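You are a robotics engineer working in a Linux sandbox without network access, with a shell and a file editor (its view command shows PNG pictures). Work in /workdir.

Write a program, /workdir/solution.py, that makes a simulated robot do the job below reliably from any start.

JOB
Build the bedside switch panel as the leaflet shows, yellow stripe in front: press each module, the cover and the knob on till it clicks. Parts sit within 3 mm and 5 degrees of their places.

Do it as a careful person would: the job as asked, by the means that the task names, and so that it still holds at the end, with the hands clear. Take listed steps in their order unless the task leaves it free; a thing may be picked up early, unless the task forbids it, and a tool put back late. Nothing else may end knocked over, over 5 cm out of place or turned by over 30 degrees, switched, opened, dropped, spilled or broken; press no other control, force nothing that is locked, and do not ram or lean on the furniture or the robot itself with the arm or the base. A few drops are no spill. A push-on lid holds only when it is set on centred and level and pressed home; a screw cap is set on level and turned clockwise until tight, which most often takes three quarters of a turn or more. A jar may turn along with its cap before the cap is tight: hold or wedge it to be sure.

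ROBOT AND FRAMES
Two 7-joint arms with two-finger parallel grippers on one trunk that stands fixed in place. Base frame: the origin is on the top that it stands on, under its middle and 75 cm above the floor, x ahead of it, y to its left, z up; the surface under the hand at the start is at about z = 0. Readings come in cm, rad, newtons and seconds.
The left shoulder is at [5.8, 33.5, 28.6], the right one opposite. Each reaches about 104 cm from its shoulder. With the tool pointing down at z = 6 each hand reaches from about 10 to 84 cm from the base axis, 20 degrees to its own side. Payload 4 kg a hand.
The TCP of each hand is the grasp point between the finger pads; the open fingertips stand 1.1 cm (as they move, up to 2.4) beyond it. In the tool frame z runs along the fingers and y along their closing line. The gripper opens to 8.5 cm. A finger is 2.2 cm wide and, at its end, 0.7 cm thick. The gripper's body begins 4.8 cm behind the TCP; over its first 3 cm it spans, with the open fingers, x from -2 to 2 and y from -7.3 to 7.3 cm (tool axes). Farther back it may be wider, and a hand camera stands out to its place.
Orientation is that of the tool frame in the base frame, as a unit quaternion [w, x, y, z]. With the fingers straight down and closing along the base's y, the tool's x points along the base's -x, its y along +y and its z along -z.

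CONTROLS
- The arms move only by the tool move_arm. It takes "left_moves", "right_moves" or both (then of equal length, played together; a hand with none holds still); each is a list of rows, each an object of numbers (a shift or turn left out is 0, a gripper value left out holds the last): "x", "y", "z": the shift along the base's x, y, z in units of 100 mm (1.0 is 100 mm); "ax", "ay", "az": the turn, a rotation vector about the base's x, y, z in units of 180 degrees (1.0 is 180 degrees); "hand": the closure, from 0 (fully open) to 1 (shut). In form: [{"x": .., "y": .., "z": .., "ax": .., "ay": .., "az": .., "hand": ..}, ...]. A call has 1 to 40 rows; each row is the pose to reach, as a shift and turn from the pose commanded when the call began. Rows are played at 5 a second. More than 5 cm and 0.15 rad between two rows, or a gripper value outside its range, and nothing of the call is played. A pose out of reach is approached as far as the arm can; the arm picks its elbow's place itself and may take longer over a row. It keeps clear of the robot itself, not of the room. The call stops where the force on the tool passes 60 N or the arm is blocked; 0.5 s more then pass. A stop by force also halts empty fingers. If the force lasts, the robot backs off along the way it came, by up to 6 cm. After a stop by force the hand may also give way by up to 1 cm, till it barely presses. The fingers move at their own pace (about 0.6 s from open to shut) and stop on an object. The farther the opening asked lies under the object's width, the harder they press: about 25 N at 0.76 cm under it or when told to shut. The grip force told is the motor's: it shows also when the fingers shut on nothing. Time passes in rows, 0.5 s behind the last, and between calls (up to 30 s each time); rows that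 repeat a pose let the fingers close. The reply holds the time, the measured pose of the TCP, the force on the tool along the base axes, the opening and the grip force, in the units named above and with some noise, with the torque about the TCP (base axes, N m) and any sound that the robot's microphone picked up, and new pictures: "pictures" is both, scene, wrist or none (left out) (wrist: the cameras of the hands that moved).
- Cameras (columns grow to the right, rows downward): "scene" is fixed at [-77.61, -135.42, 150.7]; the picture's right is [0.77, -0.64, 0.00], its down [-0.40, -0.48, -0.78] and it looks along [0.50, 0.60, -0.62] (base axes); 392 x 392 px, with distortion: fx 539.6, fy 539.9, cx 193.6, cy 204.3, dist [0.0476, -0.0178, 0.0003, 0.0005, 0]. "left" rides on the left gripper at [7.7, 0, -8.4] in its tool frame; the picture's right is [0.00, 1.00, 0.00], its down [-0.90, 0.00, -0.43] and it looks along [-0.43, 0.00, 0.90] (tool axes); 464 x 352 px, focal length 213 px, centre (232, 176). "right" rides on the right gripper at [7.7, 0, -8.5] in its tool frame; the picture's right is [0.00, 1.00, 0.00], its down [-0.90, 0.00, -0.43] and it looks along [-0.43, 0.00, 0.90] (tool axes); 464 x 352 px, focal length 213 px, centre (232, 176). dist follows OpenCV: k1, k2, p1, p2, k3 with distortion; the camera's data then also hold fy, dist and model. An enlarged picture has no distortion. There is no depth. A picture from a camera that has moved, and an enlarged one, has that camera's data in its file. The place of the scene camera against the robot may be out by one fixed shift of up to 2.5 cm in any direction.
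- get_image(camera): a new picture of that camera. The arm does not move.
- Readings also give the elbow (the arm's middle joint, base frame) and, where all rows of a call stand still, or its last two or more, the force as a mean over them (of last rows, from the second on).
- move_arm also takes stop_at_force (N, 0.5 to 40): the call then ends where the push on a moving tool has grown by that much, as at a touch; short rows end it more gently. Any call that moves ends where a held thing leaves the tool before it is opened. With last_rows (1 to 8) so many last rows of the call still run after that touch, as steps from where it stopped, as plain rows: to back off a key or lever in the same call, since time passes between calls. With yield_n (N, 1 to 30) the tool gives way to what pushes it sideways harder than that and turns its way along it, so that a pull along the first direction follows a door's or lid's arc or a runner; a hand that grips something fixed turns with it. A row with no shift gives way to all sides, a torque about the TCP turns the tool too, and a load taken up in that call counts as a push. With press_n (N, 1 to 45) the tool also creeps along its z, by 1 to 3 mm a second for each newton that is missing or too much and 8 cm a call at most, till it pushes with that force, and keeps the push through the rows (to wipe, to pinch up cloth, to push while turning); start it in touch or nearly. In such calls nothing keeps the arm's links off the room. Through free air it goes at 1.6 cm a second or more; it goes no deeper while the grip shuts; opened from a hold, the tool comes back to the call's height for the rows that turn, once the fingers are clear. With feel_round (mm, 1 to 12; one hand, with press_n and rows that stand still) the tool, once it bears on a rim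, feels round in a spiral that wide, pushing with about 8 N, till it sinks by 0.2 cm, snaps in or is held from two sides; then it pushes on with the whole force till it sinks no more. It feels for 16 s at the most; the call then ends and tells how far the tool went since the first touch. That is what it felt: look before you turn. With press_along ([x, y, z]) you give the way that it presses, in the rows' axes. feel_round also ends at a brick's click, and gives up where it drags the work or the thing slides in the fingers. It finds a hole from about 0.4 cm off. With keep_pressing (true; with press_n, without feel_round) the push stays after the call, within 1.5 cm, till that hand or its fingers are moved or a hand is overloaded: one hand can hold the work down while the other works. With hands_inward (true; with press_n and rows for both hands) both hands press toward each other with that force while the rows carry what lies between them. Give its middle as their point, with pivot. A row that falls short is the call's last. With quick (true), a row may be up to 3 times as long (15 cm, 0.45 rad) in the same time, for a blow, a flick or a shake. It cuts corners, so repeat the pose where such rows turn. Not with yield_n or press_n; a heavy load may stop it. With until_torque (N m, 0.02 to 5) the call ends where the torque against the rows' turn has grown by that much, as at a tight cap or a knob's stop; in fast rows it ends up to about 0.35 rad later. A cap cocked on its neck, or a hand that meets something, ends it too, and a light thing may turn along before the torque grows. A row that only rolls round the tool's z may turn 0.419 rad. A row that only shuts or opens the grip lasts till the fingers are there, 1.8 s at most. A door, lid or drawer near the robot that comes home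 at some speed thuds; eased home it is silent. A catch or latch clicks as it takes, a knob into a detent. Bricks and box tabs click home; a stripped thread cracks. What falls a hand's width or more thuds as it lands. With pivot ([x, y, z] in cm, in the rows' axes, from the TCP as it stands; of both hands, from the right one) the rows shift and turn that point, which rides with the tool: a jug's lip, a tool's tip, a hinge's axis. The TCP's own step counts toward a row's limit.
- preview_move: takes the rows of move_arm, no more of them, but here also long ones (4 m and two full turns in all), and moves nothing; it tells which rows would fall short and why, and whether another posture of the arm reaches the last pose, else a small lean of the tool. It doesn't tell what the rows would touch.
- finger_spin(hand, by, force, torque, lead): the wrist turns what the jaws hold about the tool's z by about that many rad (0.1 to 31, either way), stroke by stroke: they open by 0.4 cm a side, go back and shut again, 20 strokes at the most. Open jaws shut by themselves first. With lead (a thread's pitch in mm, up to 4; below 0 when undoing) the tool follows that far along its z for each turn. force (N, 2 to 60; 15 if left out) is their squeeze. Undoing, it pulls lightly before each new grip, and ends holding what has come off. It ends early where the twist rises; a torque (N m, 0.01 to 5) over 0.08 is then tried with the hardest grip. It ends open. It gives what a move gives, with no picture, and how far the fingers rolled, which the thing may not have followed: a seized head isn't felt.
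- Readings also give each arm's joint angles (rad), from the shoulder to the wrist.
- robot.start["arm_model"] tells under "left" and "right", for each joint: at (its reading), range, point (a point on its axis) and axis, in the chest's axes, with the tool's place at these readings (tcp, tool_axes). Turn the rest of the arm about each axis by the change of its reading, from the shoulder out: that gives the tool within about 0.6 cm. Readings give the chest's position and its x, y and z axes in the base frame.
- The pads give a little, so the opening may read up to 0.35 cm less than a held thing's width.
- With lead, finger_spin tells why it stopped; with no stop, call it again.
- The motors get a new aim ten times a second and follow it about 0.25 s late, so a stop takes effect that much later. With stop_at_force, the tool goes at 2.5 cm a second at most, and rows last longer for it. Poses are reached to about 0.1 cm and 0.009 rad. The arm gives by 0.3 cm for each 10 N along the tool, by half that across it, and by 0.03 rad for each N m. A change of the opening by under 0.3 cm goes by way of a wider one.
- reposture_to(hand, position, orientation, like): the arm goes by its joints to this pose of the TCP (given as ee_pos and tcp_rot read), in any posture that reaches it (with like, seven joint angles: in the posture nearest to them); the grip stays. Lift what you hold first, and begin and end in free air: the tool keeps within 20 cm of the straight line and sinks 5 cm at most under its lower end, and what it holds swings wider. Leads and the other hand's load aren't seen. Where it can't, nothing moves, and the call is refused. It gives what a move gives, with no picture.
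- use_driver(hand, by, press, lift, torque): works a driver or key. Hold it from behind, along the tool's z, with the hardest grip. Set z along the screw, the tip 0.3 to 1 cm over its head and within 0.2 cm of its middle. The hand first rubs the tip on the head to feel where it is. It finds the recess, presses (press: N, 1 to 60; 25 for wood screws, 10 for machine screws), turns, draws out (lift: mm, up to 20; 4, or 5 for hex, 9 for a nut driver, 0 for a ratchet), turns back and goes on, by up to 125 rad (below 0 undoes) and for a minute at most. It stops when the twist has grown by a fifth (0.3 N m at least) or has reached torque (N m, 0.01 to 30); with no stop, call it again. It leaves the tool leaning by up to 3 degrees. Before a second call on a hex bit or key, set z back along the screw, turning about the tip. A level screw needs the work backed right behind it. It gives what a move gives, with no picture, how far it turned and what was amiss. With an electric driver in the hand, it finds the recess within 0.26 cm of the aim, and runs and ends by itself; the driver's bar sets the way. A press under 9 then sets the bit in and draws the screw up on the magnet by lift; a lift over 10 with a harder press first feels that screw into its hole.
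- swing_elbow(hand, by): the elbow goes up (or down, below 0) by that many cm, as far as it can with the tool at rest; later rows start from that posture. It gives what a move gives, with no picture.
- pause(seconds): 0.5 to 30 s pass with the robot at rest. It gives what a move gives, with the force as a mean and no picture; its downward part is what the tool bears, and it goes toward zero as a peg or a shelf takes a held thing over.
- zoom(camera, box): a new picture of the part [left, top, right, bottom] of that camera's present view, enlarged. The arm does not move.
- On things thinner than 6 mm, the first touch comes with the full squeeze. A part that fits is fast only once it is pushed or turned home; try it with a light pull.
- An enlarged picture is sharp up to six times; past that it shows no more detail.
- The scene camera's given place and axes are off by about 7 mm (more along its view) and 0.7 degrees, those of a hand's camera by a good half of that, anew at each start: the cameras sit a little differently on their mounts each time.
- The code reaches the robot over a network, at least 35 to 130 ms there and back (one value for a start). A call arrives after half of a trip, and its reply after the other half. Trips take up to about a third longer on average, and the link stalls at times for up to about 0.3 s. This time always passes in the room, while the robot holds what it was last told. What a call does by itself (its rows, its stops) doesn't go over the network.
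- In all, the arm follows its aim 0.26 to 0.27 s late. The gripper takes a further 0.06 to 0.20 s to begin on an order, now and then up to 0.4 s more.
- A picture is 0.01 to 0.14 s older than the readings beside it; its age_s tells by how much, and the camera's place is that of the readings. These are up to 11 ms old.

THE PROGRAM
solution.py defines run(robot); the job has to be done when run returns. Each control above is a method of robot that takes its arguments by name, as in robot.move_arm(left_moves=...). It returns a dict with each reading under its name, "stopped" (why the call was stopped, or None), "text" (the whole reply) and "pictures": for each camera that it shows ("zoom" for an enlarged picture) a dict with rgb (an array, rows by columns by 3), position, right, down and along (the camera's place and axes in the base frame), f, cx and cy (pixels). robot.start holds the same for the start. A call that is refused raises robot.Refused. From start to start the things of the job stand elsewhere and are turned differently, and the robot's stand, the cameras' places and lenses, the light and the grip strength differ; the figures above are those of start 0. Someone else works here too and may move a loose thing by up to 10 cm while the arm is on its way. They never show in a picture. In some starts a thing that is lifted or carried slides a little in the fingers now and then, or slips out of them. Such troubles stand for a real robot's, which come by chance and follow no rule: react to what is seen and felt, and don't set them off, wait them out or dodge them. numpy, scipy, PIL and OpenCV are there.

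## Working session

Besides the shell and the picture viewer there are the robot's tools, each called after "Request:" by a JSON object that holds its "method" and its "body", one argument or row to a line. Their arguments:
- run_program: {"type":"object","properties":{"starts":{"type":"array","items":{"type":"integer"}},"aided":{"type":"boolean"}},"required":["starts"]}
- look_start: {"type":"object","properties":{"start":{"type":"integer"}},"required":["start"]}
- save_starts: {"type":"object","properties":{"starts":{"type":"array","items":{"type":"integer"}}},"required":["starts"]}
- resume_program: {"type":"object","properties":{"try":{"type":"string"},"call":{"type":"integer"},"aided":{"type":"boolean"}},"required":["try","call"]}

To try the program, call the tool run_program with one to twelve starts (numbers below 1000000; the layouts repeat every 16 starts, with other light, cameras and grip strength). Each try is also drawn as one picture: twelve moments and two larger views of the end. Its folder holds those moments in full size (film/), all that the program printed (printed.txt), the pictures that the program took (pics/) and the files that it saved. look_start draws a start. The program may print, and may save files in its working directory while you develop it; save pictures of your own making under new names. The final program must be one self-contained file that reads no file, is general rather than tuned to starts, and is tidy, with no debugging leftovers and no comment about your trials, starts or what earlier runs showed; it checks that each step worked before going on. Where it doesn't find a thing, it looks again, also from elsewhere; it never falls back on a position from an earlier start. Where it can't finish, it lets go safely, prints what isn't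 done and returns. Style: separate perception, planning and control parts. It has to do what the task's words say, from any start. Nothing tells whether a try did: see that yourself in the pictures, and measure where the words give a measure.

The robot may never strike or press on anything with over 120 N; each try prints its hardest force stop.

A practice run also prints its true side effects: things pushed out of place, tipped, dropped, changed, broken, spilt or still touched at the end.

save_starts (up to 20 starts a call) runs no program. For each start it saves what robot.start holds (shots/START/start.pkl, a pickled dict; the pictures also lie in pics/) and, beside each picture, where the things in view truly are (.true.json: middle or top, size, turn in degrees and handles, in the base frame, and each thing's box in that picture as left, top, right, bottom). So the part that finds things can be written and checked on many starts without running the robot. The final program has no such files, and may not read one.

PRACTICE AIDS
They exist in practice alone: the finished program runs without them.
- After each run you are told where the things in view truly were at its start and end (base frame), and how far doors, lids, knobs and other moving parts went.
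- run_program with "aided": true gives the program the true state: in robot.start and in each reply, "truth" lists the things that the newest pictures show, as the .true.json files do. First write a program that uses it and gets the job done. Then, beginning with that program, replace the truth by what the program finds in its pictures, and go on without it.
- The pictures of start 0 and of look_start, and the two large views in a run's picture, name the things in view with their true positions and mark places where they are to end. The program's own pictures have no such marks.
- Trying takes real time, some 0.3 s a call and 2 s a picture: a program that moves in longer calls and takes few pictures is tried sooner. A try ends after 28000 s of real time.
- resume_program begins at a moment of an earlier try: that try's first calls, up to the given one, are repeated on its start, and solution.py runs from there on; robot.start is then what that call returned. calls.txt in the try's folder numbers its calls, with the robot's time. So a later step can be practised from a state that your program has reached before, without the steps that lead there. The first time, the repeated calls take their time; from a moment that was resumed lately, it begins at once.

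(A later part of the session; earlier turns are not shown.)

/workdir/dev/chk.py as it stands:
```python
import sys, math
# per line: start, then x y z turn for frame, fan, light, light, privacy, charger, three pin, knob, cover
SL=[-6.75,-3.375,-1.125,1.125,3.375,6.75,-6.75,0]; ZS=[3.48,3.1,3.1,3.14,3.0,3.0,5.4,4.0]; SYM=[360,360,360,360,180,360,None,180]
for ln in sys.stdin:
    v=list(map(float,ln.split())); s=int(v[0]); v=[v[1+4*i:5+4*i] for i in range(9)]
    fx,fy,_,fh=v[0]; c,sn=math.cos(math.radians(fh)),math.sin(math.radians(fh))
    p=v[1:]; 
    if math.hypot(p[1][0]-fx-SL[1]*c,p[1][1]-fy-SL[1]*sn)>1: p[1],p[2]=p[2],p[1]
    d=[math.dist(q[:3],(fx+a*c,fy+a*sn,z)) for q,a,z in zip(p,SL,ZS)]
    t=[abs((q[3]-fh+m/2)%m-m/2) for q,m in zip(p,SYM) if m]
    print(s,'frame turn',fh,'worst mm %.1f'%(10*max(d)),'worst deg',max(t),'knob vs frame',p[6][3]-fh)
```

Request:
{"method": "run_program", "body": {
  "starts": [11000,11001,11002,11003,11004,11005,11006,11007,11008,11009,11010,11011]
}}

```text
start 11000: the program ran to its end; ended at 482 s after 229 calls; force stops 0; side effects: none; picture: runs/028_start11000/film.png
truly, at the start (base frame, cm): switch frame middle [21.6, -1.9, 1.8], turned -172.0 degrees; fan module middle [23.3, 28.7, 3.0], turned -163.0 degrees; light module middle [31.0, 24.0, 2.6], turned -90.0 degrees; light module middle [21.6, 35.6, 2.6], turned 22.0 degrees; privacy module middle [29.3, 37.8, 2.6], turned -157.0 degrees; charger module middle [29.8, 29.2, 2.5], turned 34.0 degrees; three pin module middle [22.0, -17.0, 2.5], turned -90.0 degrees; fan knob middle [22.0, -27.0, 1.6], turned -90.0 degrees; cover plate middle [31.0, -22.0, 2.1], turned -90.0 degrees; kettle switch middle [47.8, 23.4, 19.7], turned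 to 0.0 degrees (shut 0.0, open 14.0); kettle lid middle [48.4, 33.6, 19.2], turned to -0.0 degrees (shut 0.0, open 80.0); kettle middle [48.2, 30.8, 10.8], turned -93.0 degrees; switch panel leaflet middle [51.2, -22.5, 13.3], turned -90.0 degrees; kettle base middle [48.4, 33.5, 1.2], turned -93.0 degrees; module board middle [26.5, 30.5, 0.4], turned -90.0 degrees; kettle cord middle [59.2, 20.6, 0.4]
truly, at the end (base frame, cm): switch frame middle [21.5, 5.0, 1.8], turned -90.0 degrees; fan module middle [21.5, 11.7, 3.5], turned -90.0 degrees; light module middle [21.5, 8.4, 3.1], turned -89.0 degrees; light module middle [21.5, 6.1, 3.1], turned -91.0 degrees; privacy module middle [21.5, 3.8, 3.2], turned -90.0 degrees; charger module middle [21.5, 1.6, 3.0], turned 90.0 degrees; three pin module middle [21.5, -1.8, 3.0], turned -90.0 degrees; fan knob middle [21.5, 11.7, 5.4], turned -72.0 degrees; cover plate middle [21.5, 5.0, 4.0], turned -90.0 degrees; kettle lid middle [48.4, 33.6, 19.2], turned to -0.0 degrees (shut 0.0, open 80.0); kettle switch middle [47.8, 23.4, 19.7], turned to 0.0 degrees (shut 0.0, open 14.0); lid middle [53.5, -57.0, 21.0], turned -80.0 degrees; kettle middle [48.2, 30.8, 10.8], turned -93.0 degrees; lid middle [53.0, -68.0, 21.0], turned -110.0 degrees; switch panel leaflet middle [51.2, -22.5, 13.3], turned -90.0 degrees; still water bottle middle [53.5, -57.0, 10.7], turned -80.0 degrees
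truly, parts that move: kettle switch turns from 0 (shut) to 14 (open) degrees: 0 at the start, 0 to 0 on the way, 0 at the end; kettle lid turns from 0 (shut) to 80 (open) degrees: -0 at the start, -0 to -0 on the way, -0 at the end; middle desk drawer slides from 0 (shut) to 350 (open) mm: 0 at the start, 0 to 0 on the way, 0 at the end
Setback: the fan module slipped out of the fingers.
The panel is built.

start 11001: the program ran to its end; ended at 460 s after 229 calls; force stops 0; side effects: none; picture: runs/028_start11001/film.png
truly, at the start (base frame, cm): switch frame middle [27.0, 4.0, 1.8], turned 10.0 degrees; fan module middle [23.3, 25.9, 3.0], turned -176.0 degrees; light module middle [31.0, 24.0, 2.6], turned -90.0 degrees; light module middle [22.0, 37.0, 2.6], turned -90.0 degrees; privacy module middle [31.0, 37.0, 2.6], turned -90.0 degrees; charger module middle [31.0, 30.5, 2.5], turned -90.0 degrees; three pin module middle [22.0, -17.0, 2.5], turned -90.0 degrees; fan knob middle [22.0, -27.0, 1.6], turned -90.0 degrees; cover plate middle [31.0, -22.0, 2.1], turned -90.0 degrees; kettle switch middle [47.8, 23.4, 19.7], turned to 0.0 degrees (shut 0.0, open 14.0); kettle lid middle [48.4, 33.6, 19.2], turned to -0.0 degrees (shut 0.0, open 80.0); kettle middle [48.2, 30.8, 10.8], turned -93.0 degrees; switch panel leaflet middle [51.2, -22.5, 13.3], turned -90.0 degrees; kettle base middle [48.4, 33.5, 1.2], turned -93.0 degrees; cover board middle [26.5, -22.0, 0.8], turned -90.0 degrees; module board middle [26.5, 30.5, 0.4], turned -90.0 degrees
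truly, at the end (base frame, cm): switch frame middle [27.1, 5.0, 1.8], turned -90.0 degrees; fan module middle [27.0, 11.8, 3.5], turned -90.0 degrees; light module middle [27.1, 8.4, 3.1], turned -89.0 degrees; light module middle [27.1, 6.2, 3.1], turned -90.0 degrees; privacy module middle [27.1, 3.9, 3.1], turned -90.0 degrees; charger module middle [27.1, 1.7, 3.0], turned -90.0 degrees; three pin module middle [27.1, -1.7, 3.0], turned -90.0 degrees; fan knob middle [27.0, 11.8, 5.4], turned -90.0 degrees; cover plate middle [27.1, 5.0, 4.0], turned -90.0 degrees; kettle lid middle [48.4, 33.6, 19.2], turned to -0.0 degrees (shut 0.0, open 80.0); kettle switch middle [47.8, 23.4, 19.7], turned to 0.0 degrees (shut 0.0, open 14.0); lid middle [53.5, -57.0, 21.0], turned -80.0 degrees; kettle middle [48.2, 30.8, 10.8], turned -93.0 degrees; lid middle [53.0, -68.0, 21.0], turned -110.0 degrees; switch panel leaflet middle [51.2, -22.5, 13.3], turned -90.0 degrees; still water bottle middle [53.5, -57.0, 10.7], turned -80.0 degrees
truly, parts that move: kettle switch turns from 0 (shut) to 14 (open) degrees: 0 at the start, 0 to 0 on the way, 0 at the end; kettle lid turns from 0 (shut) to 80 (open) degrees: -0 at the start, -0 to -0 on the way, -0 at the end; middle desk drawer slides from 0 (shut) to 350 (open) mm: 0 at the start, 0 to 0 on the way, 0 at the end
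Setback: the knob does not go in.
The panel is built.

start 11002: the program ran to its end; ended at 483 s after 223 calls; force stops 0; side effects: none; picture: runs/028_start11002/film.png
truly, at the start (base frame, cm): switch frame middle [12.6, 1.0, 1.8], turned -87.0 degrees; fan module middle [22.0, 22.0, 3.0], turned -90.0 degrees; light module middle [31.0, 19.0, 2.6], turned -90.0 degrees; light module middle [20.8, 30.4, 2.6], turned 163.0 degrees; privacy module middle [31.0, 32.0, 2.6], turned -90.0 degrees; charger module middle [30.3, 26.9, 2.5], turned 121.0 degrees; three pin module middle [22.0, -22.0, 2.5], turned -90.0 degrees; fan knob middle [22.0, -32.0, 1.6], turned -90.0 degrees; cover plate middle [31.0, -27.0, 2.1], turned -90.0 degrees; kettle switch middle [47.8, 18.4, 19.7], turned to 0.0 degrees (shut 0.0, open 14.0); kettle lid middle [48.4, 28.6, 19.2], turned to -0.0 degrees (shut 0.0, open 80.0); kettle middle [48.2, 25.8, 10.8], turned -93.0 degrees; switch panel leaflet middle [49.8, -27.3, 13.3], turned -91.0 degrees; kettle base middle [48.4, 28.5, 1.2], turned -93.0 degrees; kettle cord middle [59.2, 15.6, 0.4]; module board middle [26.5, 25.5, 0.4], turned -90.0 degrees
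truly, at the end (base frame, cm): switch frame middle [22.1, 0.5, 1.8], turned -90.0 degrees; fan module middle [22.1, 7.3, 3.5], turned -91.0 degrees; light module middle [22.2, 3.9, 3.1], turned -90.0 degrees; light module middle [22.2, 1.6, 3.1], turned -90.0 degrees; privacy module middle [22.1, -0.6, 3.1], turned -91.0 degrees; charger module middle [22.2, -2.9, 3.0], turned 90.0 degrees; three pin module middle [22.1, -6.2, 3.0], turned -90.0 degrees; fan knob middle [22.1, 7.3, 5.4], turned -90.0 degrees; cover plate middle [22.1, 0.5, 4.0], turned -90.0 degrees; kettle lid middle [48.4, 28.6, 19.2], turned to -0.0 degrees (shut 0.0, open 80.0); hair dryer middle [46.0, 72.4, 41.8], turned -89.0 degrees; kettle switch middle [47.8, 18.4, 19.7], turned to 0.0 degrees (shut 0.0, open 14.0); lid middle [53.5, -62.0, 21.0], turned -80.0 degrees; coiled cord middle [42.4, 74.1, 26.4]; switch panel leaflet middle [49.8, -27.3, 13.3], turned -91.0 degrees; kettle middle [48.2, 25.8, 10.8], turned -93.0 degrees
truly, parts that move: kettle switch turns from 0 (shut) to 14 (open) degrees: 0 at the start, 0 to 0 on the way, 0 at the end; kettle lid turns from 0 (shut) to 80 (open) degrees: -0 at the start, -0 to -0 on the way, -0 at the end; spray trigger turns from 0 (shut) to 20 (open) degrees: -0 at the start, -0 to -0 on the way, -0 at the end; middle desk drawer slides from 0 (shut) to 350 (open) mm: 0 at the start, 0 to 0 on the way, 0 at the end; left desk drawer slides from 0 (shut) to 350 (open) mm: 0 at the start, 0 to 0 on the way, 0 at the end
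Setback: the three pin module is no longer where it was.
The panel is built.

start 11003: the program ran to its end; ended at 445 s after 218 calls; force stops 0; side effects: none; picture: runs/028_start11003/film.png
truly, at the start (base frame, cm): switch frame middle [18.9, 8.9, 1.8], turned 176.0 degrees; fan module middle [22.0, 32.0, 3.0], turned -90.0 degrees; light module middle [31.0, 29.0, 2.6], turned -90.0 degrees; light module middle [22.0, 42.0, 2.6], turned -90.0 degrees; privacy module middle [29.2, 41.8, 2.6], turned -69.0 degrees; charger module middle [31.0, 35.5, 2.5], turned -90.0 degrees; three pin module middle [22.0, -12.0, 2.5], turned -90.0 degrees; fan knob middle [22.0, -22.0, 1.6], turned -90.0 degrees; cover plate middle [31.0, -17.0, 2.1], turned -90.0 degrees; kettle lid middle [48.4, 38.6, 19.2], turned to -0.0 degrees (shut 0.0, open 80.0); kettle switch middle [47.8, 28.4, 19.7], turned to 0.0 degrees (shut 0.0, open 14.0); kettle middle [48.2, 35.8, 10.8], turned -93.0 degrees; kettle base middle [48.4, 38.5, 1.2], turned -93.0 degrees; spray trigger middle [52.6, 65.9, 16.7], turned to -0.0 degrees (shut 0.0, open 20.0); glass middle [40.5, 54.4, 5.0], turned -70.0 degrees; kettle plug middle [67.9, 50.9, 7.0], turned -90.0 degrees
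truly, at the end (base frame, cm): switch frame middle [19.6, 10.5, 1.8], turned -90.0 degrees; fan module middle [19.6, 17.3, 3.5], turned -91.0 degrees; light module middle [19.6, 13.9, 3.1], turned -90.0 degrees; light module middle [19.6, 11.6, 3.1], turned -90.0 degrees; privacy module middle [19.6, 9.4, 3.1], turned -91.0 degrees; charger module middle [19.5, 7.1, 3.0], turned -91.0 degrees; three pin module middle [19.5, 3.8, 3.0], turned -90.0 degrees; fan knob middle [19.6, 17.3, 5.4], turned -90.0 degrees; cover plate middle [19.6, 10.5, 4.0], turned -90.0 degrees; kettle lid middle [48.4, 38.6, 19.2], turned to -0.0 degrees (shut 0.0, open 80.0); kettle switch middle [47.8, 28.4, 19.7], turned to 0.0 degrees (shut 0.0, open 14.0); lid middle [53.5, -52.0, 21.0], turned -80.0 degrees; lid middle [53.0, -63.0, 21.0], turned -110.0 degrees; kettle middle [48.2, 35.8, 10.8], turned -93.0 degrees; still water bottle middle [53.5, -52.0, 10.7], turned -80.0 degrees; spray trigger middle [52.6, 65.9, 16.7], turned to -0.0 degrees (shut 0.0, open 20.0)
truly, parts that move: kettle lid turns from 0 (shut) to 80 (open) degrees: -0 at the start, -0 to -0 on the way, -0 at the end; kettle switch turns from 0 (shut) to 14 (open) degrees: 0 at the start, 0 to 0 on the way, 0 at the end; spray trigger turns from 0 (shut) to 20 (open) degrees: -0 at the start, -0 to -0 on the way, -0 at the end; middle desk drawer slides from 0 (shut) to 350 (open) mm: 0 at the start, 0 to 0 on the way, 0 at the end; left desk drawer slides from 0 (shut) to 350 (open) mm: 0 at the start, 0 to 0 on the way, 0 at the end
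Setback: the charger module does not go in.
The panel is built.

start 11004: the program ran to its end; ended at 590 s after 274 calls; force stops 0; side effects: none; picture: runs/028_start11004/film.png
truly, at the start (base frame, cm): switch frame middle [19.8, -1.0, 1.8], turned 4.0 degrees; fan module middle [21.7, 20.1, 3.0], turned 106.0 degrees; light module middle [29.6, 20.6, 2.6], turned 32.0 degrees; light module middle [22.0, 32.0, 2.6], turned -90.0 degrees; privacy module middle [31.0, 32.0, 2.6], turned -90.0 degrees; charger module middle [31.0, 25.5, 2.5], turned -90.0 degrees; three pin module middle [22.6, -20.8, 2.5], turned -89.0 degrees; fan knob middle [22.8, -30.8, 1.6], turned -89.0 degrees; cover plate middle [31.7, -25.6, 2.1], turned -89.0 degrees; kettle switch middle [47.8, 18.4, 19.7], turned to 0.0 degrees (shut 0.0, open 14.0); kettle lid middle [48.4, 28.6, 19.2], turned to -0.0 degrees (shut 0.0, open 80.0); switch panel leaflet middle [51.2, -27.5, 13.3], turned -90.0 degrees; kettle middle [48.2, 25.8, 10.8], turned -93.0 degrees; kettle base middle [48.4, 28.5, 1.2], turned -93.0 degrees; kettle cord middle [59.2, 15.6, 0.4]; module board middle [26.5, 25.5, 0.4], turned -90.0 degrees
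truly, at the end (base frame, cm): switch frame middle [20.7, 1.5, 1.8], turned -90.0 degrees; fan module middle [20.7, 8.3, 3.5], turned -90.0 degrees; light module middle [20.7, 2.6, 3.1], turned -90.0 degrees; light module middle [20.8, 4.9, 3.1], turned -90.0 degrees; privacy module middle [20.7, 0.4, 3.1], turned -91.0 degrees; charger module middle [20.7, -1.9, 3.0], turned -90.0 degrees; three pin module middle [20.7, -5.2, 3.0], turned -90.0 degrees; fan knob middle [20.7, 8.3, 5.4], turned -80.0 degrees; cover plate middle [20.7, 1.5, 4.0], turned -90.0 degrees; kettle lid middle [48.4, 28.6, 19.2], turned to -0.0 degrees (shut 0.0, open 80.0); kettle switch middle [47.8, 18.4, 19.7], turned to 0.0 degrees (shut 0.0, open 14.0); spray trigger middle [50.5, 56.8, 16.7], turned to -0.0 degrees (shut 0.0, open 20.0); lid middle [53.5, -62.0, 21.0], turned -80.0 degrees; switch panel leaflet middle [51.2, -27.5, 13.3], turned -90.0 degrees; kettle middle [48.2, 25.8, 10.8], turned -93.0 degrees; glass middle [40.5, 44.4, 5.0], turned -70.0 degrees
truly, parts that move: kettle switch turns from 0 (shut) to 14 (open) degrees: 0 at the start, 0 to 0 on the way, 0 at the end; kettle lid turns from 0 (shut) to 80 (open) degrees: -0 at the start, -0 to -0 on the way, -0 at the end; spray trigger turns from 0 (shut) to 20 (open) degrees: -0 at the start, -0 to -0 on the way, -0 at the end; middle desk drawer slides from 0 (shut) to 350 (open) mm: 0 at the start, 0 to 0 on the way, 0 at the end; left desk drawer slides from 0 (shut) to 350 (open) mm: 0 at the start, 0 to 0 on the way, 0 at the end
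Setback: the three pin module is no longer where it was.
Setback: the three pin module slipped out of the fingers.
The panel is built.

start 11005: the program ran to its end; ended at 424 s after 212 calls; force stops 0; side effects: none; picture: runs/028_start11005/film.png
truly, at the start (base frame, cm): switch frame middle [20.1, -1.5, 1.8], turned -88.0 degrees; fan module middle [17.0, 22.0, 3.0], turned -90.0 degrees; light module middle [26.0, 19.0, 2.6], turned -90.0 degrees; light module middle [17.0, 32.0, 2.6], turned -90.0 degrees; privacy module middle [26.0, 32.0, 2.6], turned -90.0 degrees; charger module middle [26.0, 25.5, 2.5], turned -90.0 degrees; fan knob middle [17.0, -32.0, 1.6], turned -90.0 degrees; cover plate middle [26.0, -27.0, 2.1], turned -90.0 degrees; kettle switch middle [42.8, 18.4, 19.7], turned to 0.0 degrees (shut 0.0, open 14.0); kettle lid middle [43.4, 28.6, 19.2], turned to -0.0 degrees (shut 0.0, open 80.0); switch panel leaflet middle [45.4, -27.7, 13.3], turned -90.0 degrees; kettle middle [43.2, 25.8, 10.8], turned -93.0 degrees; kettle cord middle [54.2, 15.6, 0.4]; kettle base middle [43.3, 28.5, 1.2], turned -93.0 degrees; cover board middle [21.5, -27.0, 0.8], turned -90.0 degrees; spare socket switch middle [59.1, -45.3, 6.4], turned to 0.0 degrees (shut 0.0, open 14.0)
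truly, at the end (base frame, cm): switch frame middle [20.1, -1.4, 1.8], turned -88.0 degrees; fan module middle [19.9, 5.3, 3.5], turned -88.0 degrees; light module middle [20.0, 1.9, 3.1], turned -88.0 degrees; light module middle [20.0, -0.3, 3.2], turned -88.0 degrees; privacy module middle [20.2, -2.6, 3.2], turned -88.0 degrees; charger module middle [20.2, -4.8, 3.0], turned -88.0 degrees; three pin module middle [20.3, -8.2, 3.0], turned -88.0 degrees; fan knob middle [19.9, 5.3, 5.4], turned -88.0 degrees; cover plate middle [20.1, -1.4, 4.0], turned -88.0 degrees; kettle lid middle [43.4, 28.6, 19.2], turned to -0.0 degrees (shut 0.0, open 80.0); hair dryer middle [41.0, 72.4, 41.8], turned -89.0 degrees; kettle switch middle [42.8, 18.4, 19.7], turned to 0.0 degrees (shut 0.0, open 14.0); lid middle [48.5, -62.0, 21.0], turned -80.0 degrees; switch panel leaflet middle [45.4, -27.7, 13.3], turned -90.0 degrees; coiled cord middle [37.3, 74.1, 26.4]; kettle middle [43.2, 25.8, 10.8], turned -93.0 degrees
truly, parts that move: kettle switch turns from 0 (shut) to 14 (open) degrees: 0 at the start, 0 to 0 on the way, 0 at the end; kettle lid turns from 0 (shut) to 80 (open) degrees: -0 at the start, -0 to -0 on the way, -0 at the end; spare socket switch turns from 0 (shut) to 14 (open) degrees: 0 at the start, 0 to 0 on the way, 0 at the end; middle desk drawer slides from 0 (shut) to 350 (open) mm: 0 at the start, 0 to 0 on the way, 0 at the end; left desk drawer slides from 0 (shut) to 350 (open) mm: 0 at the start, 0 to 0 on the way, 0 at the end
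Setback: the knob does not go in.
The panel is built.

start 11006: the program ran to its end; ended at 562 s after 268 calls; force stops 0; side effects: none; picture: runs/028_start11006/film.png
truly, at the start (base frame, cm): switch frame middle [21.0, 10.0, 1.8], turned -90.0 degrees; fan module middle [17.0, 32.0, 3.0], turned -90.0 degrees; light module middle [26.0, 29.0, 2.6], turned -90.0 degrees; privacy module middle [26.0, 42.0, 2.6], turned -90.0 degrees; charger module middle [26.0, 35.5, 2.5], turned -90.0 degrees; three pin module middle [17.0, -12.0, 2.5], turned -90.0 degrees; cover plate middle [26.0, -17.0, 2.1], turned -90.0 degrees; kettle lid middle [43.4, 38.6, 19.2], turned to -0.0 degrees (shut 0.0, open 80.0); kettle switch middle [42.8, 28.4, 19.7], turned to 0.0 degrees (shut 0.0, open 14.0); kettle middle [43.2, 35.8, 10.8], turned -93.0 degrees; spray trigger middle [41.1, 69.6, 16.7], turned to -0.0 degrees (shut 0.0, open 20.0); switch panel leaflet middle [46.5, -17.3, 13.3], turned -90.0 degrees; glass middle [35.5, 54.4, 5.0], turned -70.0 degrees; kettle base middle [43.3, 38.5, 1.2], turned -93.0 degrees; kettle plug middle [62.9, 51.0, 7.0], turned -90.0 degrees; spray bottle middle [38.9, 69.0, 10.3], turned -164.0 degrees
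truly, at the end (base frame, cm): switch frame middle [21.0, 10.0, 1.8], turned -90.0 degrees; fan module middle [21.0, 16.8, 3.5], turned -90.0 degrees; light module middle [21.0, 13.4, 3.1], turned -90.0 degrees; light module middle [21.1, 11.1, 3.1], turned -90.0 degrees; privacy module middle [21.0, 8.9, 3.1], turned -90.0 degrees; charger module middle [21.1, 6.6, 3.0], turned 90.0 degrees; three pin module middle [21.0, 3.3, 3.0], turned -90.0 degrees; fan knob middle [21.0, 16.8, 5.4], turned -91.0 degrees; cover plate middle [21.0, 10.0, 4.0], turned -90.0 degrees; kettle lid middle [43.4, 38.6, 19.2], turned to -0.0 degrees (shut 0.0, open 80.0); lid middle [48.5, -52.0, 21.0], turned -80.0 degrees; kettle switch middle [42.8, 28.4, 19.7], turned to 0.0 degrees (shut 0.0, open 14.0); lid middle [48.0, -63.0, 21.0], turned -110.0 degrees; kettle middle [43.2, 35.8, 10.8], turned -93.0 degrees; still water bottle middle [48.5, -52.0, 10.7], turned -80.0 degrees; spray trigger middle [41.1, 69.6, 16.7], turned to -0.0 degrees (shut 0.0, open 20.0)
truly, parts that move: kettle lid turns from 0 (shut) to 80 (open) degrees: -0 at the start, -0 to -0 on the way, -0 at the end; kettle switch turns from 0 (shut) to 14 (open) degrees: 0 at the start, 0 to 0 on the way, 0 at the end; spray trigger turns from 0 (shut) to 20 (open) degrees: -0 at the start, -0 to -0 on the way, -0 at the end; middle desk drawer slides from 0 (shut) to 350 (open) mm: 0 at the start, 0 to 0 on the way, 0 at the end; left desk drawer slides from 0 (shut) to 350 (open) mm: 0 at the start, 0 to 0 on the way, 0 at the end
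Setback: the fan module does not go in.
Setback: the light module does not go in.
The panel is built.

start 11007: the program ran to its end; ended at 757 s after 342 calls; force stops 0; side effects: none; picture: runs/028_start11007/film.png
truly, at the start (base frame, cm): switch frame middle [14.4, -5.9, 1.8], turned 92.0 degrees; fan module middle [23.7, 17.4, 3.0], turned -150.0 degrees; light module middle [31.0, 14.0, 2.6], turned -90.0 degrees; light module middle [22.0, 27.0, 2.6], turned -90.0 degrees; privacy module middle [31.0, 27.0, 2.6], turned -90.0 degrees; charger module middle [30.1, 21.5, 2.5], turned 26.0 degrees; three pin module middle [22.0, -27.0, 2.5], turned -90.0 degrees; fan knob middle [22.0, -37.0, 1.6], turned -90.0 degrees; cover plate middle [31.0, -32.0, 2.1], turned -90.0 degrees; kettle switch middle [47.8, 13.4, 19.7], turned to 0.0 degrees (shut 0.0, open 14.0); switch panel leaflet middle [51.2, -32.5, 13.3], turned -90.0 degrees; kettle lid middle [48.4, 23.6, 19.2], turned to -0.0 degrees (shut 0.0, open 80.0); kettle middle [48.2, 20.8, 10.8], turned -93.0 degrees; mug middle [26.0, -49.5, 4.3], turned -125.0 degrees; sugar pot middle [42.5, -59.5, 2.1], turned -90.0 degrees; still water bottle middle [53.5, -67.0, 10.7], turned -80.0 degrees
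truly, at the end (base frame, cm): switch frame middle [21.6, -4.9, 1.8], turned -90.0 degrees; fan module middle [21.6, 1.8, 3.5], turned -90.0 degrees; light module middle [21.6, -1.5, 3.1], turned -89.0 degrees; light module middle [21.7, -3.8, 3.2], turned -89.0 degrees; privacy module middle [21.7, -6.0, 3.1], turned -90.0 degrees; charger module middle [21.7, -8.3, 3.0], turned 90.0 degrees; three pin module middle [21.7, -11.7, 3.0], turned -90.0 degrees; fan knob middle [21.6, 1.8, 5.4], turned -90.0 degrees; cover plate middle [21.6, -4.9, 4.0], turned -90.0 degrees; hair dryer middle [46.0, 67.4, 41.8], turned -89.0 degrees; kettle lid middle [48.4, 23.6, 19.2], turned to -0.0 degrees (shut 0.0, open 80.0); spray trigger middle [51.1, 50.7, 16.7], turned to -0.0 degrees (shut 0.0, open 20.0); coiled cord middle [42.3, 69.1, 26.4]; kettle switch middle [47.8, 13.4, 19.7], turned to 0.0 degrees (shut 0.0, open 14.0); lid middle [53.5, -67.0, 21.0], turned -80.0 degrees; switch panel leaflet middle [51.2, -32.5, 13.3], turned -90.0 degrees
truly, parts that move: kettle switch turns from 0 (shut) to 14 (open) degrees: 0 at the start, 0 to 0 on the way, 0 at the end; kettle lid turns from 0 (shut) to 80 (open) degrees: -0 at the start, -0 to -0 on the way, -0 at the end; spray trigger turns from 0 (shut) to 20 (open) degrees: -0 at the start, -0 to -0 on the way, -0 at the end; middle desk drawer slides from 0 (shut) to 350 (open) mm: 0 at the start, 0 to 0 on the way, 0 at the end; left desk drawer slides from 0 (shut) to 350 (open) mm: 0 at the start, 0 to 0 on the way, 0 at the end
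Setback: the light module does not go in.
Setback: the charger module slipped out of the fingers.
Setback: the knob does not go in.
The panel is built.

start 11008: the program ran to its end; ended at 410 s after 207 calls; force stops 0; side effects: none; picture: runs/028_start11008/film.png
truly, at the start (base frame, cm): switch frame middle [24.6, -0.2, 1.8], turned -91.0 degrees; fan module middle [22.0, 22.0, 3.0], turned -90.0 degrees; light module middle [31.0, 19.0, 2.6], turned -90.0 degrees; light module middle [22.0, 32.0, 2.6], turned -90.0 degrees; privacy module middle [29.3, 31.0, 2.6], turned -52.0 degrees; charger module middle [29.5, 24.6, 2.5], turned 158.0 degrees; three pin module middle [22.0, -22.0, 2.5], turned -90.0 degrees; fan knob middle [22.0, -32.0, 1.6], turned -90.0 degrees; cover plate middle [31.0, -27.0, 2.1], turned -90.0 degrees; kettle switch middle [47.8, 18.4, 19.7], turned to 0.0 degrees (shut 0.0, open 14.0); kettle lid middle [48.4, 28.6, 19.2], turned to -0.0 degrees (shut 0.0, open 80.0); kettle middle [48.2, 25.8, 10.8], turned -93.0 degrees; switch panel leaflet middle [51.2, -27.7, 13.3], turned -90.0 degrees; kettle base middle [48.3, 28.5, 1.2], turned -93.0 degrees; module board middle [26.5, 25.5, 0.4], turned -90.0 degrees; kettle cord middle [59.2, 15.6, 0.4]
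truly, at the end (base frame, cm): switch frame middle [24.6, -0.2, 1.8], turned -91.0 degrees; fan module middle [24.7, 6.5, 3.5], turned -91.0 degrees; light module middle [24.6, 3.1, 3.1], turned -91.0 degrees; light module middle [24.5, 0.9, 3.2], turned -91.0 degrees; privacy module middle [24.5, -1.4, 3.2], turned -91.0 degrees; charger module middle [24.5, -3.6, 3.0], turned 89.0 degrees; three pin module middle [24.4, -7.0, 3.0], turned -91.0 degrees; fan knob middle [24.7, 6.5, 5.4], turned -92.0 degrees; cover plate middle [24.6, -0.2, 4.0], turned -91.0 degrees; kettle lid middle [48.4, 28.6, 19.2], turned to -0.0 degrees (shut 0.0, open 80.0); spray trigger middle [44.8, 57.4, 16.7], turned to -0.0 degrees (shut 0.0, open 20.0); kettle switch middle [47.8, 18.4, 19.7], turned to 0.0 degrees (shut 0.0, open 14.0); lid middle [53.5, -62.0, 21.0], turned -80.0 degrees; coiled cord middle [42.3, 74.1, 26.4]; switch panel leaflet middle [51.2, -27.7, 13.3], turned -90.0 degrees; kettle middle [48.2, 25.8, 10.8], turned -93.0 degrees
truly, parts that move: kettle switch turns from 0 (shut) to 14 (open) degrees: 0 at the start, 0 to 0 on the way, 0 at the end; kettle lid turns from 0 (shut) to 80 (open) degrees: -0 at the start, -0 to -0 on the way, -0 at the end; spray trigger turns from 0 (shut) to 20 (open) degrees: -0 at the start, -0 to -0 on the way, -0 at the end; middle desk drawer slides from 0 (shut) to 350 (open) mm: 0 at the start, 0 to 0 on the way, 0 at the end; left desk drawer slides from 0 (shut) to 350 (open) mm: 0 at the start, 0 to 0 on the way, 0 at the end
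The panel is built.

start 11009: the program ran to its end; ended at 579 s after 263 calls; force stops 0; side effects: none; picture: runs/028_start11009/film.png
truly, at the start (base frame, cm): switch frame middle [19.2, 8.8, 1.8], turned -85.0 degrees; fan module middle [18.1, 32.9, 3.0], turned -166.0 degrees; light module middle [26.0, 29.0, 2.6], turned -90.0 degrees; light module middle [17.0, 42.0, 2.6], turned -90.0 degrees; privacy module middle [26.0, 42.0, 2.6], turned -90.0 degrees; charger module middle [26.0, 35.5, 2.5], turned -90.0 degrees; three pin module middle [17.0, -12.0, 2.5], turned -90.0 degrees; fan knob middle [17.0, -22.0, 1.6], turned -90.0 degrees; cover plate middle [26.0, -17.0, 2.1], turned -90.0 degrees; kettle lid middle [43.4, 38.6, 19.2], turned to -0.0 degrees (shut 0.0, open 80.0); kettle switch middle [42.8, 28.4, 19.7], turned to 0.0 degrees (shut 0.0, open 14.0); kettle middle [43.2, 35.8, 10.8], turned -93.0 degrees; switch panel leaflet middle [44.3, -17.4, 13.3], turned -92.0 degrees; spray trigger middle [41.9, 70.3, 16.7], turned to -0.0 degrees (shut 0.0, open 20.0); glass middle [35.5, 54.4, 5.0], turned -70.0 degrees; kettle base middle [43.4, 38.5, 1.2], turned -93.0 degrees
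truly, at the end (base frame, cm): switch frame middle [19.2, 8.8, 1.8], turned -85.0 degrees; fan module middle [18.6, 15.5, 3.5], turned -85.0 degrees; light module middle [18.9, 12.2, 3.1], turned -84.0 degrees; light module middle [19.1, 9.9, 3.1], turned -85.0 degrees; privacy module middle [19.3, 7.7, 3.1], turned -85.0 degrees; charger module middle [19.5, 5.5, 3.0], turned 96.0 degrees; three pin module middle [19.8, 2.1, 3.0], turned -85.0 degrees; fan knob middle [18.6, 15.5, 5.4], turned -81.0 degrees; cover plate middle [19.2, 8.8, 4.0], turned -85.0 degrees; kettle lid middle [43.4, 38.6, 19.2], turned to -0.0 degrees (shut 0.0, open 80.0); lid middle [48.5, -52.0, 21.0], turned -80.0 degrees; kettle switch middle [42.8, 28.4, 19.7], turned to 0.0 degrees (shut 0.0, open 14.0); lid middle [48.0, -63.0, 21.0], turned -110.0 degrees; kettle middle [43.2, 35.8, 10.8], turned -93.0 degrees; still water bottle middle [48.5, -52.0, 10.7], turned -80.0 degrees; spray trigger middle [41.9, 70.3, 16.7], turned to -0.0 degrees (shut 0.0, open 20.0)
truly, parts that move: kettle lid turns from 0 (shut) to 80 (open) degrees: -0 at the start, -0 to -0 on the way, -0 at the end; kettle switch turns from 0 (shut) to 14 (open) degrees: 0 at the start, 0 to 0 on the way, 0 at the end; spray trigger turns from 0 (shut) to 20 (open) degrees: -0 at the start, -0 to -0 on the way, -0 at the end; middle desk drawer slides from 0 (shut) to 350 (open) mm: 0 at the start, 0 to 0 on the way, 0 at the end; left desk drawer slides from 0 (shut) to 350 (open) mm: 0 at the start, 0 to 0 on the way, 0 at the end
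Setback: the fan module does not go in.
Setback: the light module is no longer where it was.
The panel is built.

start 11010: the program ran to its end; ended at 429 s after 208 calls; force stops 0; side effects: none; picture: runs/028_start11010/film.png
truly, at the start (base frame, cm): switch frame middle [24.7, -0.3, 1.8], turned -93.0 degrees; fan module middle [22.0, 22.0, 3.0], turned -90.0 degrees; light module middle [31.0, 19.0, 2.6], turned -90.0 degrees; light module middle [22.4, 31.0, 2.6], turned -147.0 degrees; privacy module middle [31.0, 32.0, 2.6], turned -90.0 degrees; charger module middle [31.8, 25.4, 2.5], turned 149.0 degrees; three pin module middle [22.0, -22.0, 2.5], turned -90.0 degrees; fan knob middle [22.0, -32.0, 1.6], turned -90.0 degrees; cover plate middle [31.0, -27.0, 2.1], turned -90.0 degrees; kettle switch middle [47.8, 18.4, 19.7], turned to 0.0 degrees (shut 0.0, open 14.0); kettle lid middle [48.4, 28.6, 19.2], turned to -0.0 degrees (shut 0.0, open 80.0); switch panel leaflet middle [51.2, -27.5, 13.3], turned -90.0 degrees; kettle middle [48.2, 25.8, 10.8], turned -93.0 degrees; kettle base middle [48.4, 28.5, 1.2], turned -93.0 degrees; kettle cord middle [59.2, 15.6, 0.4]; module board middle [26.5, 25.5, 0.4], turned -90.0 degrees
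truly, at the end (base frame, cm): switch frame middle [24.7, -0.3, 1.8], turned -93.0 degrees; fan module middle [25.0, 6.5, 3.5], turned -93.0 degrees; light module middle [24.8, 3.1, 3.1], turned -92.0 degrees; light module middle [24.7, 0.8, 3.1], turned -93.0 degrees; privacy module middle [24.6, -1.4, 3.2], turned -93.0 degrees; charger module middle [24.6, -3.7, 3.0], turned 87.0 degrees; three pin module middle [24.4, -7.0, 3.0], turned -92.0 degrees; fan knob middle [25.0, 6.5, 5.4], turned -92.0 degrees; cover plate middle [24.7, -0.3, 4.0], turned -93.0 degrees; kettle lid middle [48.4, 28.6, 19.2], turned to -0.0 degrees (shut 0.0, open 80.0); kettle switch middle [47.8, 18.4, 19.7], turned to 0.0 degrees (shut 0.0, open 14.0); lid middle [53.5, -62.0, 21.0], turned -80.0 degrees; switch panel leaflet middle [51.2, -27.5, 13.3], turned -90.0 degrees; kettle middle [48.2, 25.8, 10.8], turned -93.0 degrees; glass middle [40.5, 44.4, 5.0], turned -70.0 degrees; mug middle [26.0, -44.5, 4.3], turned -125.0 degrees
truly, parts that move: kettle switch turns from 0 (shut) to 14 (open) degrees: 0 at the start, 0 to 0 on the way, 0 at the end; kettle lid turns from 0 (shut) to 80 (open) degrees: -0 at the start, -0 to -0 on the way, -0 at the end; middle desk drawer slides from 0 (shut) to 350 (open) mm: 0 at the start, 0 to 0 on the way, 0 at the end
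The panel is built.

start 11011: the program ran to its end; ended at 459 s after 223 calls; force stops 0; side effects: none; picture: runs/028_start11011/film.png
truly, at the start (base frame, cm): switch frame middle [23.7, 5.6, 1.8], turned -164.0 degrees; fan module middle [22.0, 32.0, 3.0], turned -90.0 degrees; light module middle [31.0, 29.0, 2.6], turned -90.0 degrees; light module middle [22.0, 42.0, 2.6], turned -90.0 degrees; privacy module middle [29.5, 41.2, 2.6], turned -63.0 degrees; charger module middle [31.0, 35.5, 2.5], turned -90.0 degrees; three pin module middle [22.0, -12.0, 2.5], turned -90.0 degrees; fan knob middle [22.0, -22.0, 1.6], turned -90.0 degrees; cover plate middle [31.0, -17.0, 2.1], turned -90.0 degrees; kettle lid middle [48.4, 38.6, 19.2], turned to -0.0 degrees (shut 0.0, open 80.0); kettle switch middle [47.8, 28.4, 19.7], turned to 0.0 degrees (shut 0.0, open 14.0); kettle middle [48.2, 35.8, 10.8], turned -93.0 degrees; spray trigger middle [43.7, 69.3, 16.7], turned to -0.0 degrees (shut 0.0, open 20.0); glass middle [40.5, 54.4, 5.0], turned -70.0 degrees; switch panel leaflet middle [51.2, -17.5, 13.3], turned -90.0 degrees; kettle base middle [48.4, 38.5, 1.2], turned -93.0 degrees
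truly, at the end (base frame, cm): switch frame middle [23.6, 10.0, 1.8], turned -90.0 degrees; fan module middle [23.6, 16.7, 3.5], turned -90.0 degrees; light module middle [23.6, 13.3, 3.1], turned -90.0 degrees; light module middle [23.6, 11.1, 3.1], turned -90.0 degrees; privacy module middle [23.6, 8.8, 3.1], turned -90.0 degrees; charger module middle [23.6, 6.6, 3.0], turned -91.0 degrees; three pin module middle [23.5, 3.2, 3.0], turned -90.0 degrees; fan knob middle [23.6, 16.7, 5.4], turned -90.0 degrees; cover plate middle [23.6, 10.0, 4.0], turned -90.0 degrees; kettle lid middle [48.4, 38.6, 19.2], turned to -0.0 degrees (shut 0.0, open 80.0); kettle switch middle [47.8, 28.4, 19.7], turned to 0.0 degrees (shut 0.0, open 14.0); lid middle [53.5, -52.0, 21.0], turned -80.0 degrees; lid middle [53.0, -63.0, 21.0], turned -110.0 degrees; kettle middle [48.2, 35.8, 10.8], turned -93.0 degrees; still water bottle middle [53.5, -52.0, 10.7], turned -80.0 degrees; spray trigger middle [43.7, 69.3, 16.7], turned to -0.0 degrees (shut 0.0, open 20.0)
truly, parts that move: kettle lid turns from 0 (shut) to 80 (open) degrees: -0 at the start, -0 to -0 on the way, -0 at the end; kettle switch turns from 0 (shut) to 14 (open) degrees: 0 at the start, 0 to 0 on the way, 0 at the end; spray trigger turns from 0 (shut) to 20 (open) degrees: -0 at the start, -0 to -0 on the way, -0 at the end; middle desk drawer slides from 0 (shut) to 350 (open) mm: 0 at the start, 0 to 0 on the way, 0 at the end; left desk drawer slides from 0 (shut) to 350 (open) mm: 0 at the start, 0 to 0 on the way, 0 at the end
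Setback: the light module is no longer where it was.
The panel is built.
```

```bash
cd /workdir/dev; python3 chk.py <<'E'
11000 21.5 5.0 1.8 -90  21.5 11.7 3.5 -90  21.5 8.4 3.1 -89  21.5 6.1 3.1 -91  21.5 3.8 3.2 -90  21.5 1.6 3.0 90  21.5 -1.8 3.0 -90  21.5 11.7 5.4 -72  21.5 5.0 4.0 -90
11001 27.1 5.0 1.8 -90  27.0 11.8 3.5 -90  27.1 8.4 3.1 -89  27.1 6.2 3.1 -90  27.1 3.9 3.1 -90  27.1 1.7 3.0 -90  27.1 -1.7 3.0 -90  27.0 11.8 5.4 -90  27.1 5.0 4.0 -90
11002 22.1 0.5 1.8 -90  22.1 7.3 3.5 -91  22.2 3.9 3.1 -90  22.2 1.6 3.1 -90  22.1 -0.6 3.1 -91  22.2 -2.9 3.0 90  22.1 -6.2 3.0 -90  22.1 7.3 5.4 -90  22.1 0.5 4.0 -90
11003 19.6 10.5 1.8 -90  19.6 17.3 3.5 -91  19.6 13.9 3.1 -90  19.6 11.6 3.1 -90  19.6 9.4 3.1 -91  19.5 7.1 3.0 -91  19.5 3.8 3.0 -90  19.6 17.3 5.4 -90  19.6 10.5 4.0 -90
11004 20.7 1.5 1.8 -90  20.7 8.3 3.5 -90  20.7 2.6 3.1 -90  20.8 4.9 3.1 -90  20.7 0.4 3.1 -91  20.7 -1.9 3.0 -90  20.7 -5.2 3.0 -90  20.7 8.3 5.4 -80  20.7 1.5 4.0 -90
11005 20.1 -1.4 1.8 -88  19.9 5.3 3.5 -88  20.0 1.9 3.1 -88  20.0 -0.3 3.2 -88  20.2 -2.6 3.2 -88  20.2 -4.8 3.0 -88  20.3 -8.2 3.0 -88  19.9 5.3 5.4 -88  20.1 -1.4 4.0 -88
11006 21.0 10.0 1.8 -90  21.0 16.8 3.5 -90  21.0 13.4 3.1 -90  21.1 11.1 3.1 -90  21.0 8.9 3.1 -90  21.1 6.6 3.0 90  21.0 3.3 3.0 -90  21.0 16.8 5.4 -91  21.0 10.0 4.0 -90
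11007 21.6 -4.9 1.8 -90  21.6 1.8 3.5 -90  21.6 -1.5 3.1 -89  21.7 -3.8 3.2 -89  21.7 -6.0 3.1 -90  21.7 -8.3 3.0 90  21.7 -11.7 3.0 -90  21.6 1.8 5.4 -90  21.6 -4.9 4.0 -90
11008 24.6 -0.2 1.8 -91  24.7 6.5 3.5 -91  24.6 3.1 3.1 -91  24.5 0.9 3.2 -91  24.5 -1.4 3.2 -91  24.5 -3.6 3.0 89  24.4 -7.0 3.0 -91  24.7 6.5 5.4 -92  24.6 -0.2 4.0 -91
11009 19.2 8.8 1.8 -85  18.6 15.5 3.5 -85  18.9 12.2 3.1 -84  19.1 9.9 3.1 -85  19.3 7.7 3.1 -85  19.5 5.5 3.0 96  19.8 2.1 3.0 -85  18.6 15.5 5.4 -81  19.2 8.8 4.0 -85
11010 24.7 -0.3 1.8 -93  25.0 6.5 3.5 -93  24.8 3.1 3.1 -92  24.7 0.8 3.1 -93  24.6 -1.4 3.2 -93  24.6 -3.7 3.0 87  24.4 -7.0 3.0 -92  25.0 6.5 5.4 -92  24.7 -0.3 4.0 -93
11011 23.6 10.0 1.8 -90  23.6 16.7 3.5 -90  23.6 13.3 3.1 -90  23.6 11.1 3.1 -90  23.6 8.8 3.1 -90  23.6 6.6 3.0 -91  23.5 3.2 3.0 -90  23.6 16.7 5.4 -90  23.6 10.0 4.0 -90
E
for s in 11000 11004 11009; do ls ../runs/028_start$s/pics/*zoom.png | tail -8 | xargs -n1 basename | tr '\n' ' '; echo; done; ls ../view | tr '\n' ' '; ls ../shots | head -30 | tr '\n' ' '
```

```text
11000 frame turn -90.0 worst mm 1.0 worst deg 1.0 knob vs frame 18.0
11001 frame turn -90.0 worst mm 1.1 worst deg 1.0 knob vs frame 0.0
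11002 frame turn -90.0 worst mm 1.0 worst deg 1.0 knob vs frame 0.0
11003 frame turn -90.0 worst mm 1.1 worst deg 1.0 knob vs frame 0.0
11004 frame turn -90.0 worst mm 1.0 worst deg 1.0 knob vs frame 10.0
11005 frame turn -88.0 worst mm 1.2 worst deg 0.0 knob vs frame 0.0
11006 frame turn -90.0 worst mm 1.0 worst deg 0.0 knob vs frame -1.0
11007 frame turn -90.0 worst mm 1.4 worst deg 1.0 knob vs frame 0.0
11008 frame turn -91.0 worst mm 1.6 worst deg 0.0 knob vs frame -1.0
11009 frame turn -85.0 worst mm 0.6 worst deg 1.0 knob vs frame 4.0
11010 frame turn -93.0 worst mm 0.8 worst deg 1.0 knob vs frame 1.0
11011 frame turn -90.0 worst mm 1.1 worst deg 1.0 knob vs frame 0.0
245_zoom.png 246_zoom.png 249_zoom.png 252_zoom.png 255_zoom.png 256_zoom.png 266_zoom.png 267_zoom.png 
292_zoom.png 296_zoom.png 299_zoom.png 300_zoom.png 302_zoom.png 303_zoom.png 309_zoom.png 310_zoom.png 
284_zoom.png 287_zoom.png 290_zoom.png 291_zoom.png 293_zoom.png 294_zoom.png 302_zoom.png 303_zoom.png 
a.png b.png c.png s9011_frame.png scenes0.png scenes1.png scenes2.png scenes3.png 0 1 10 102 11 12 13 14 15 16 2 215 3 37 4 4460 5 6 7 77773 8 9 
```

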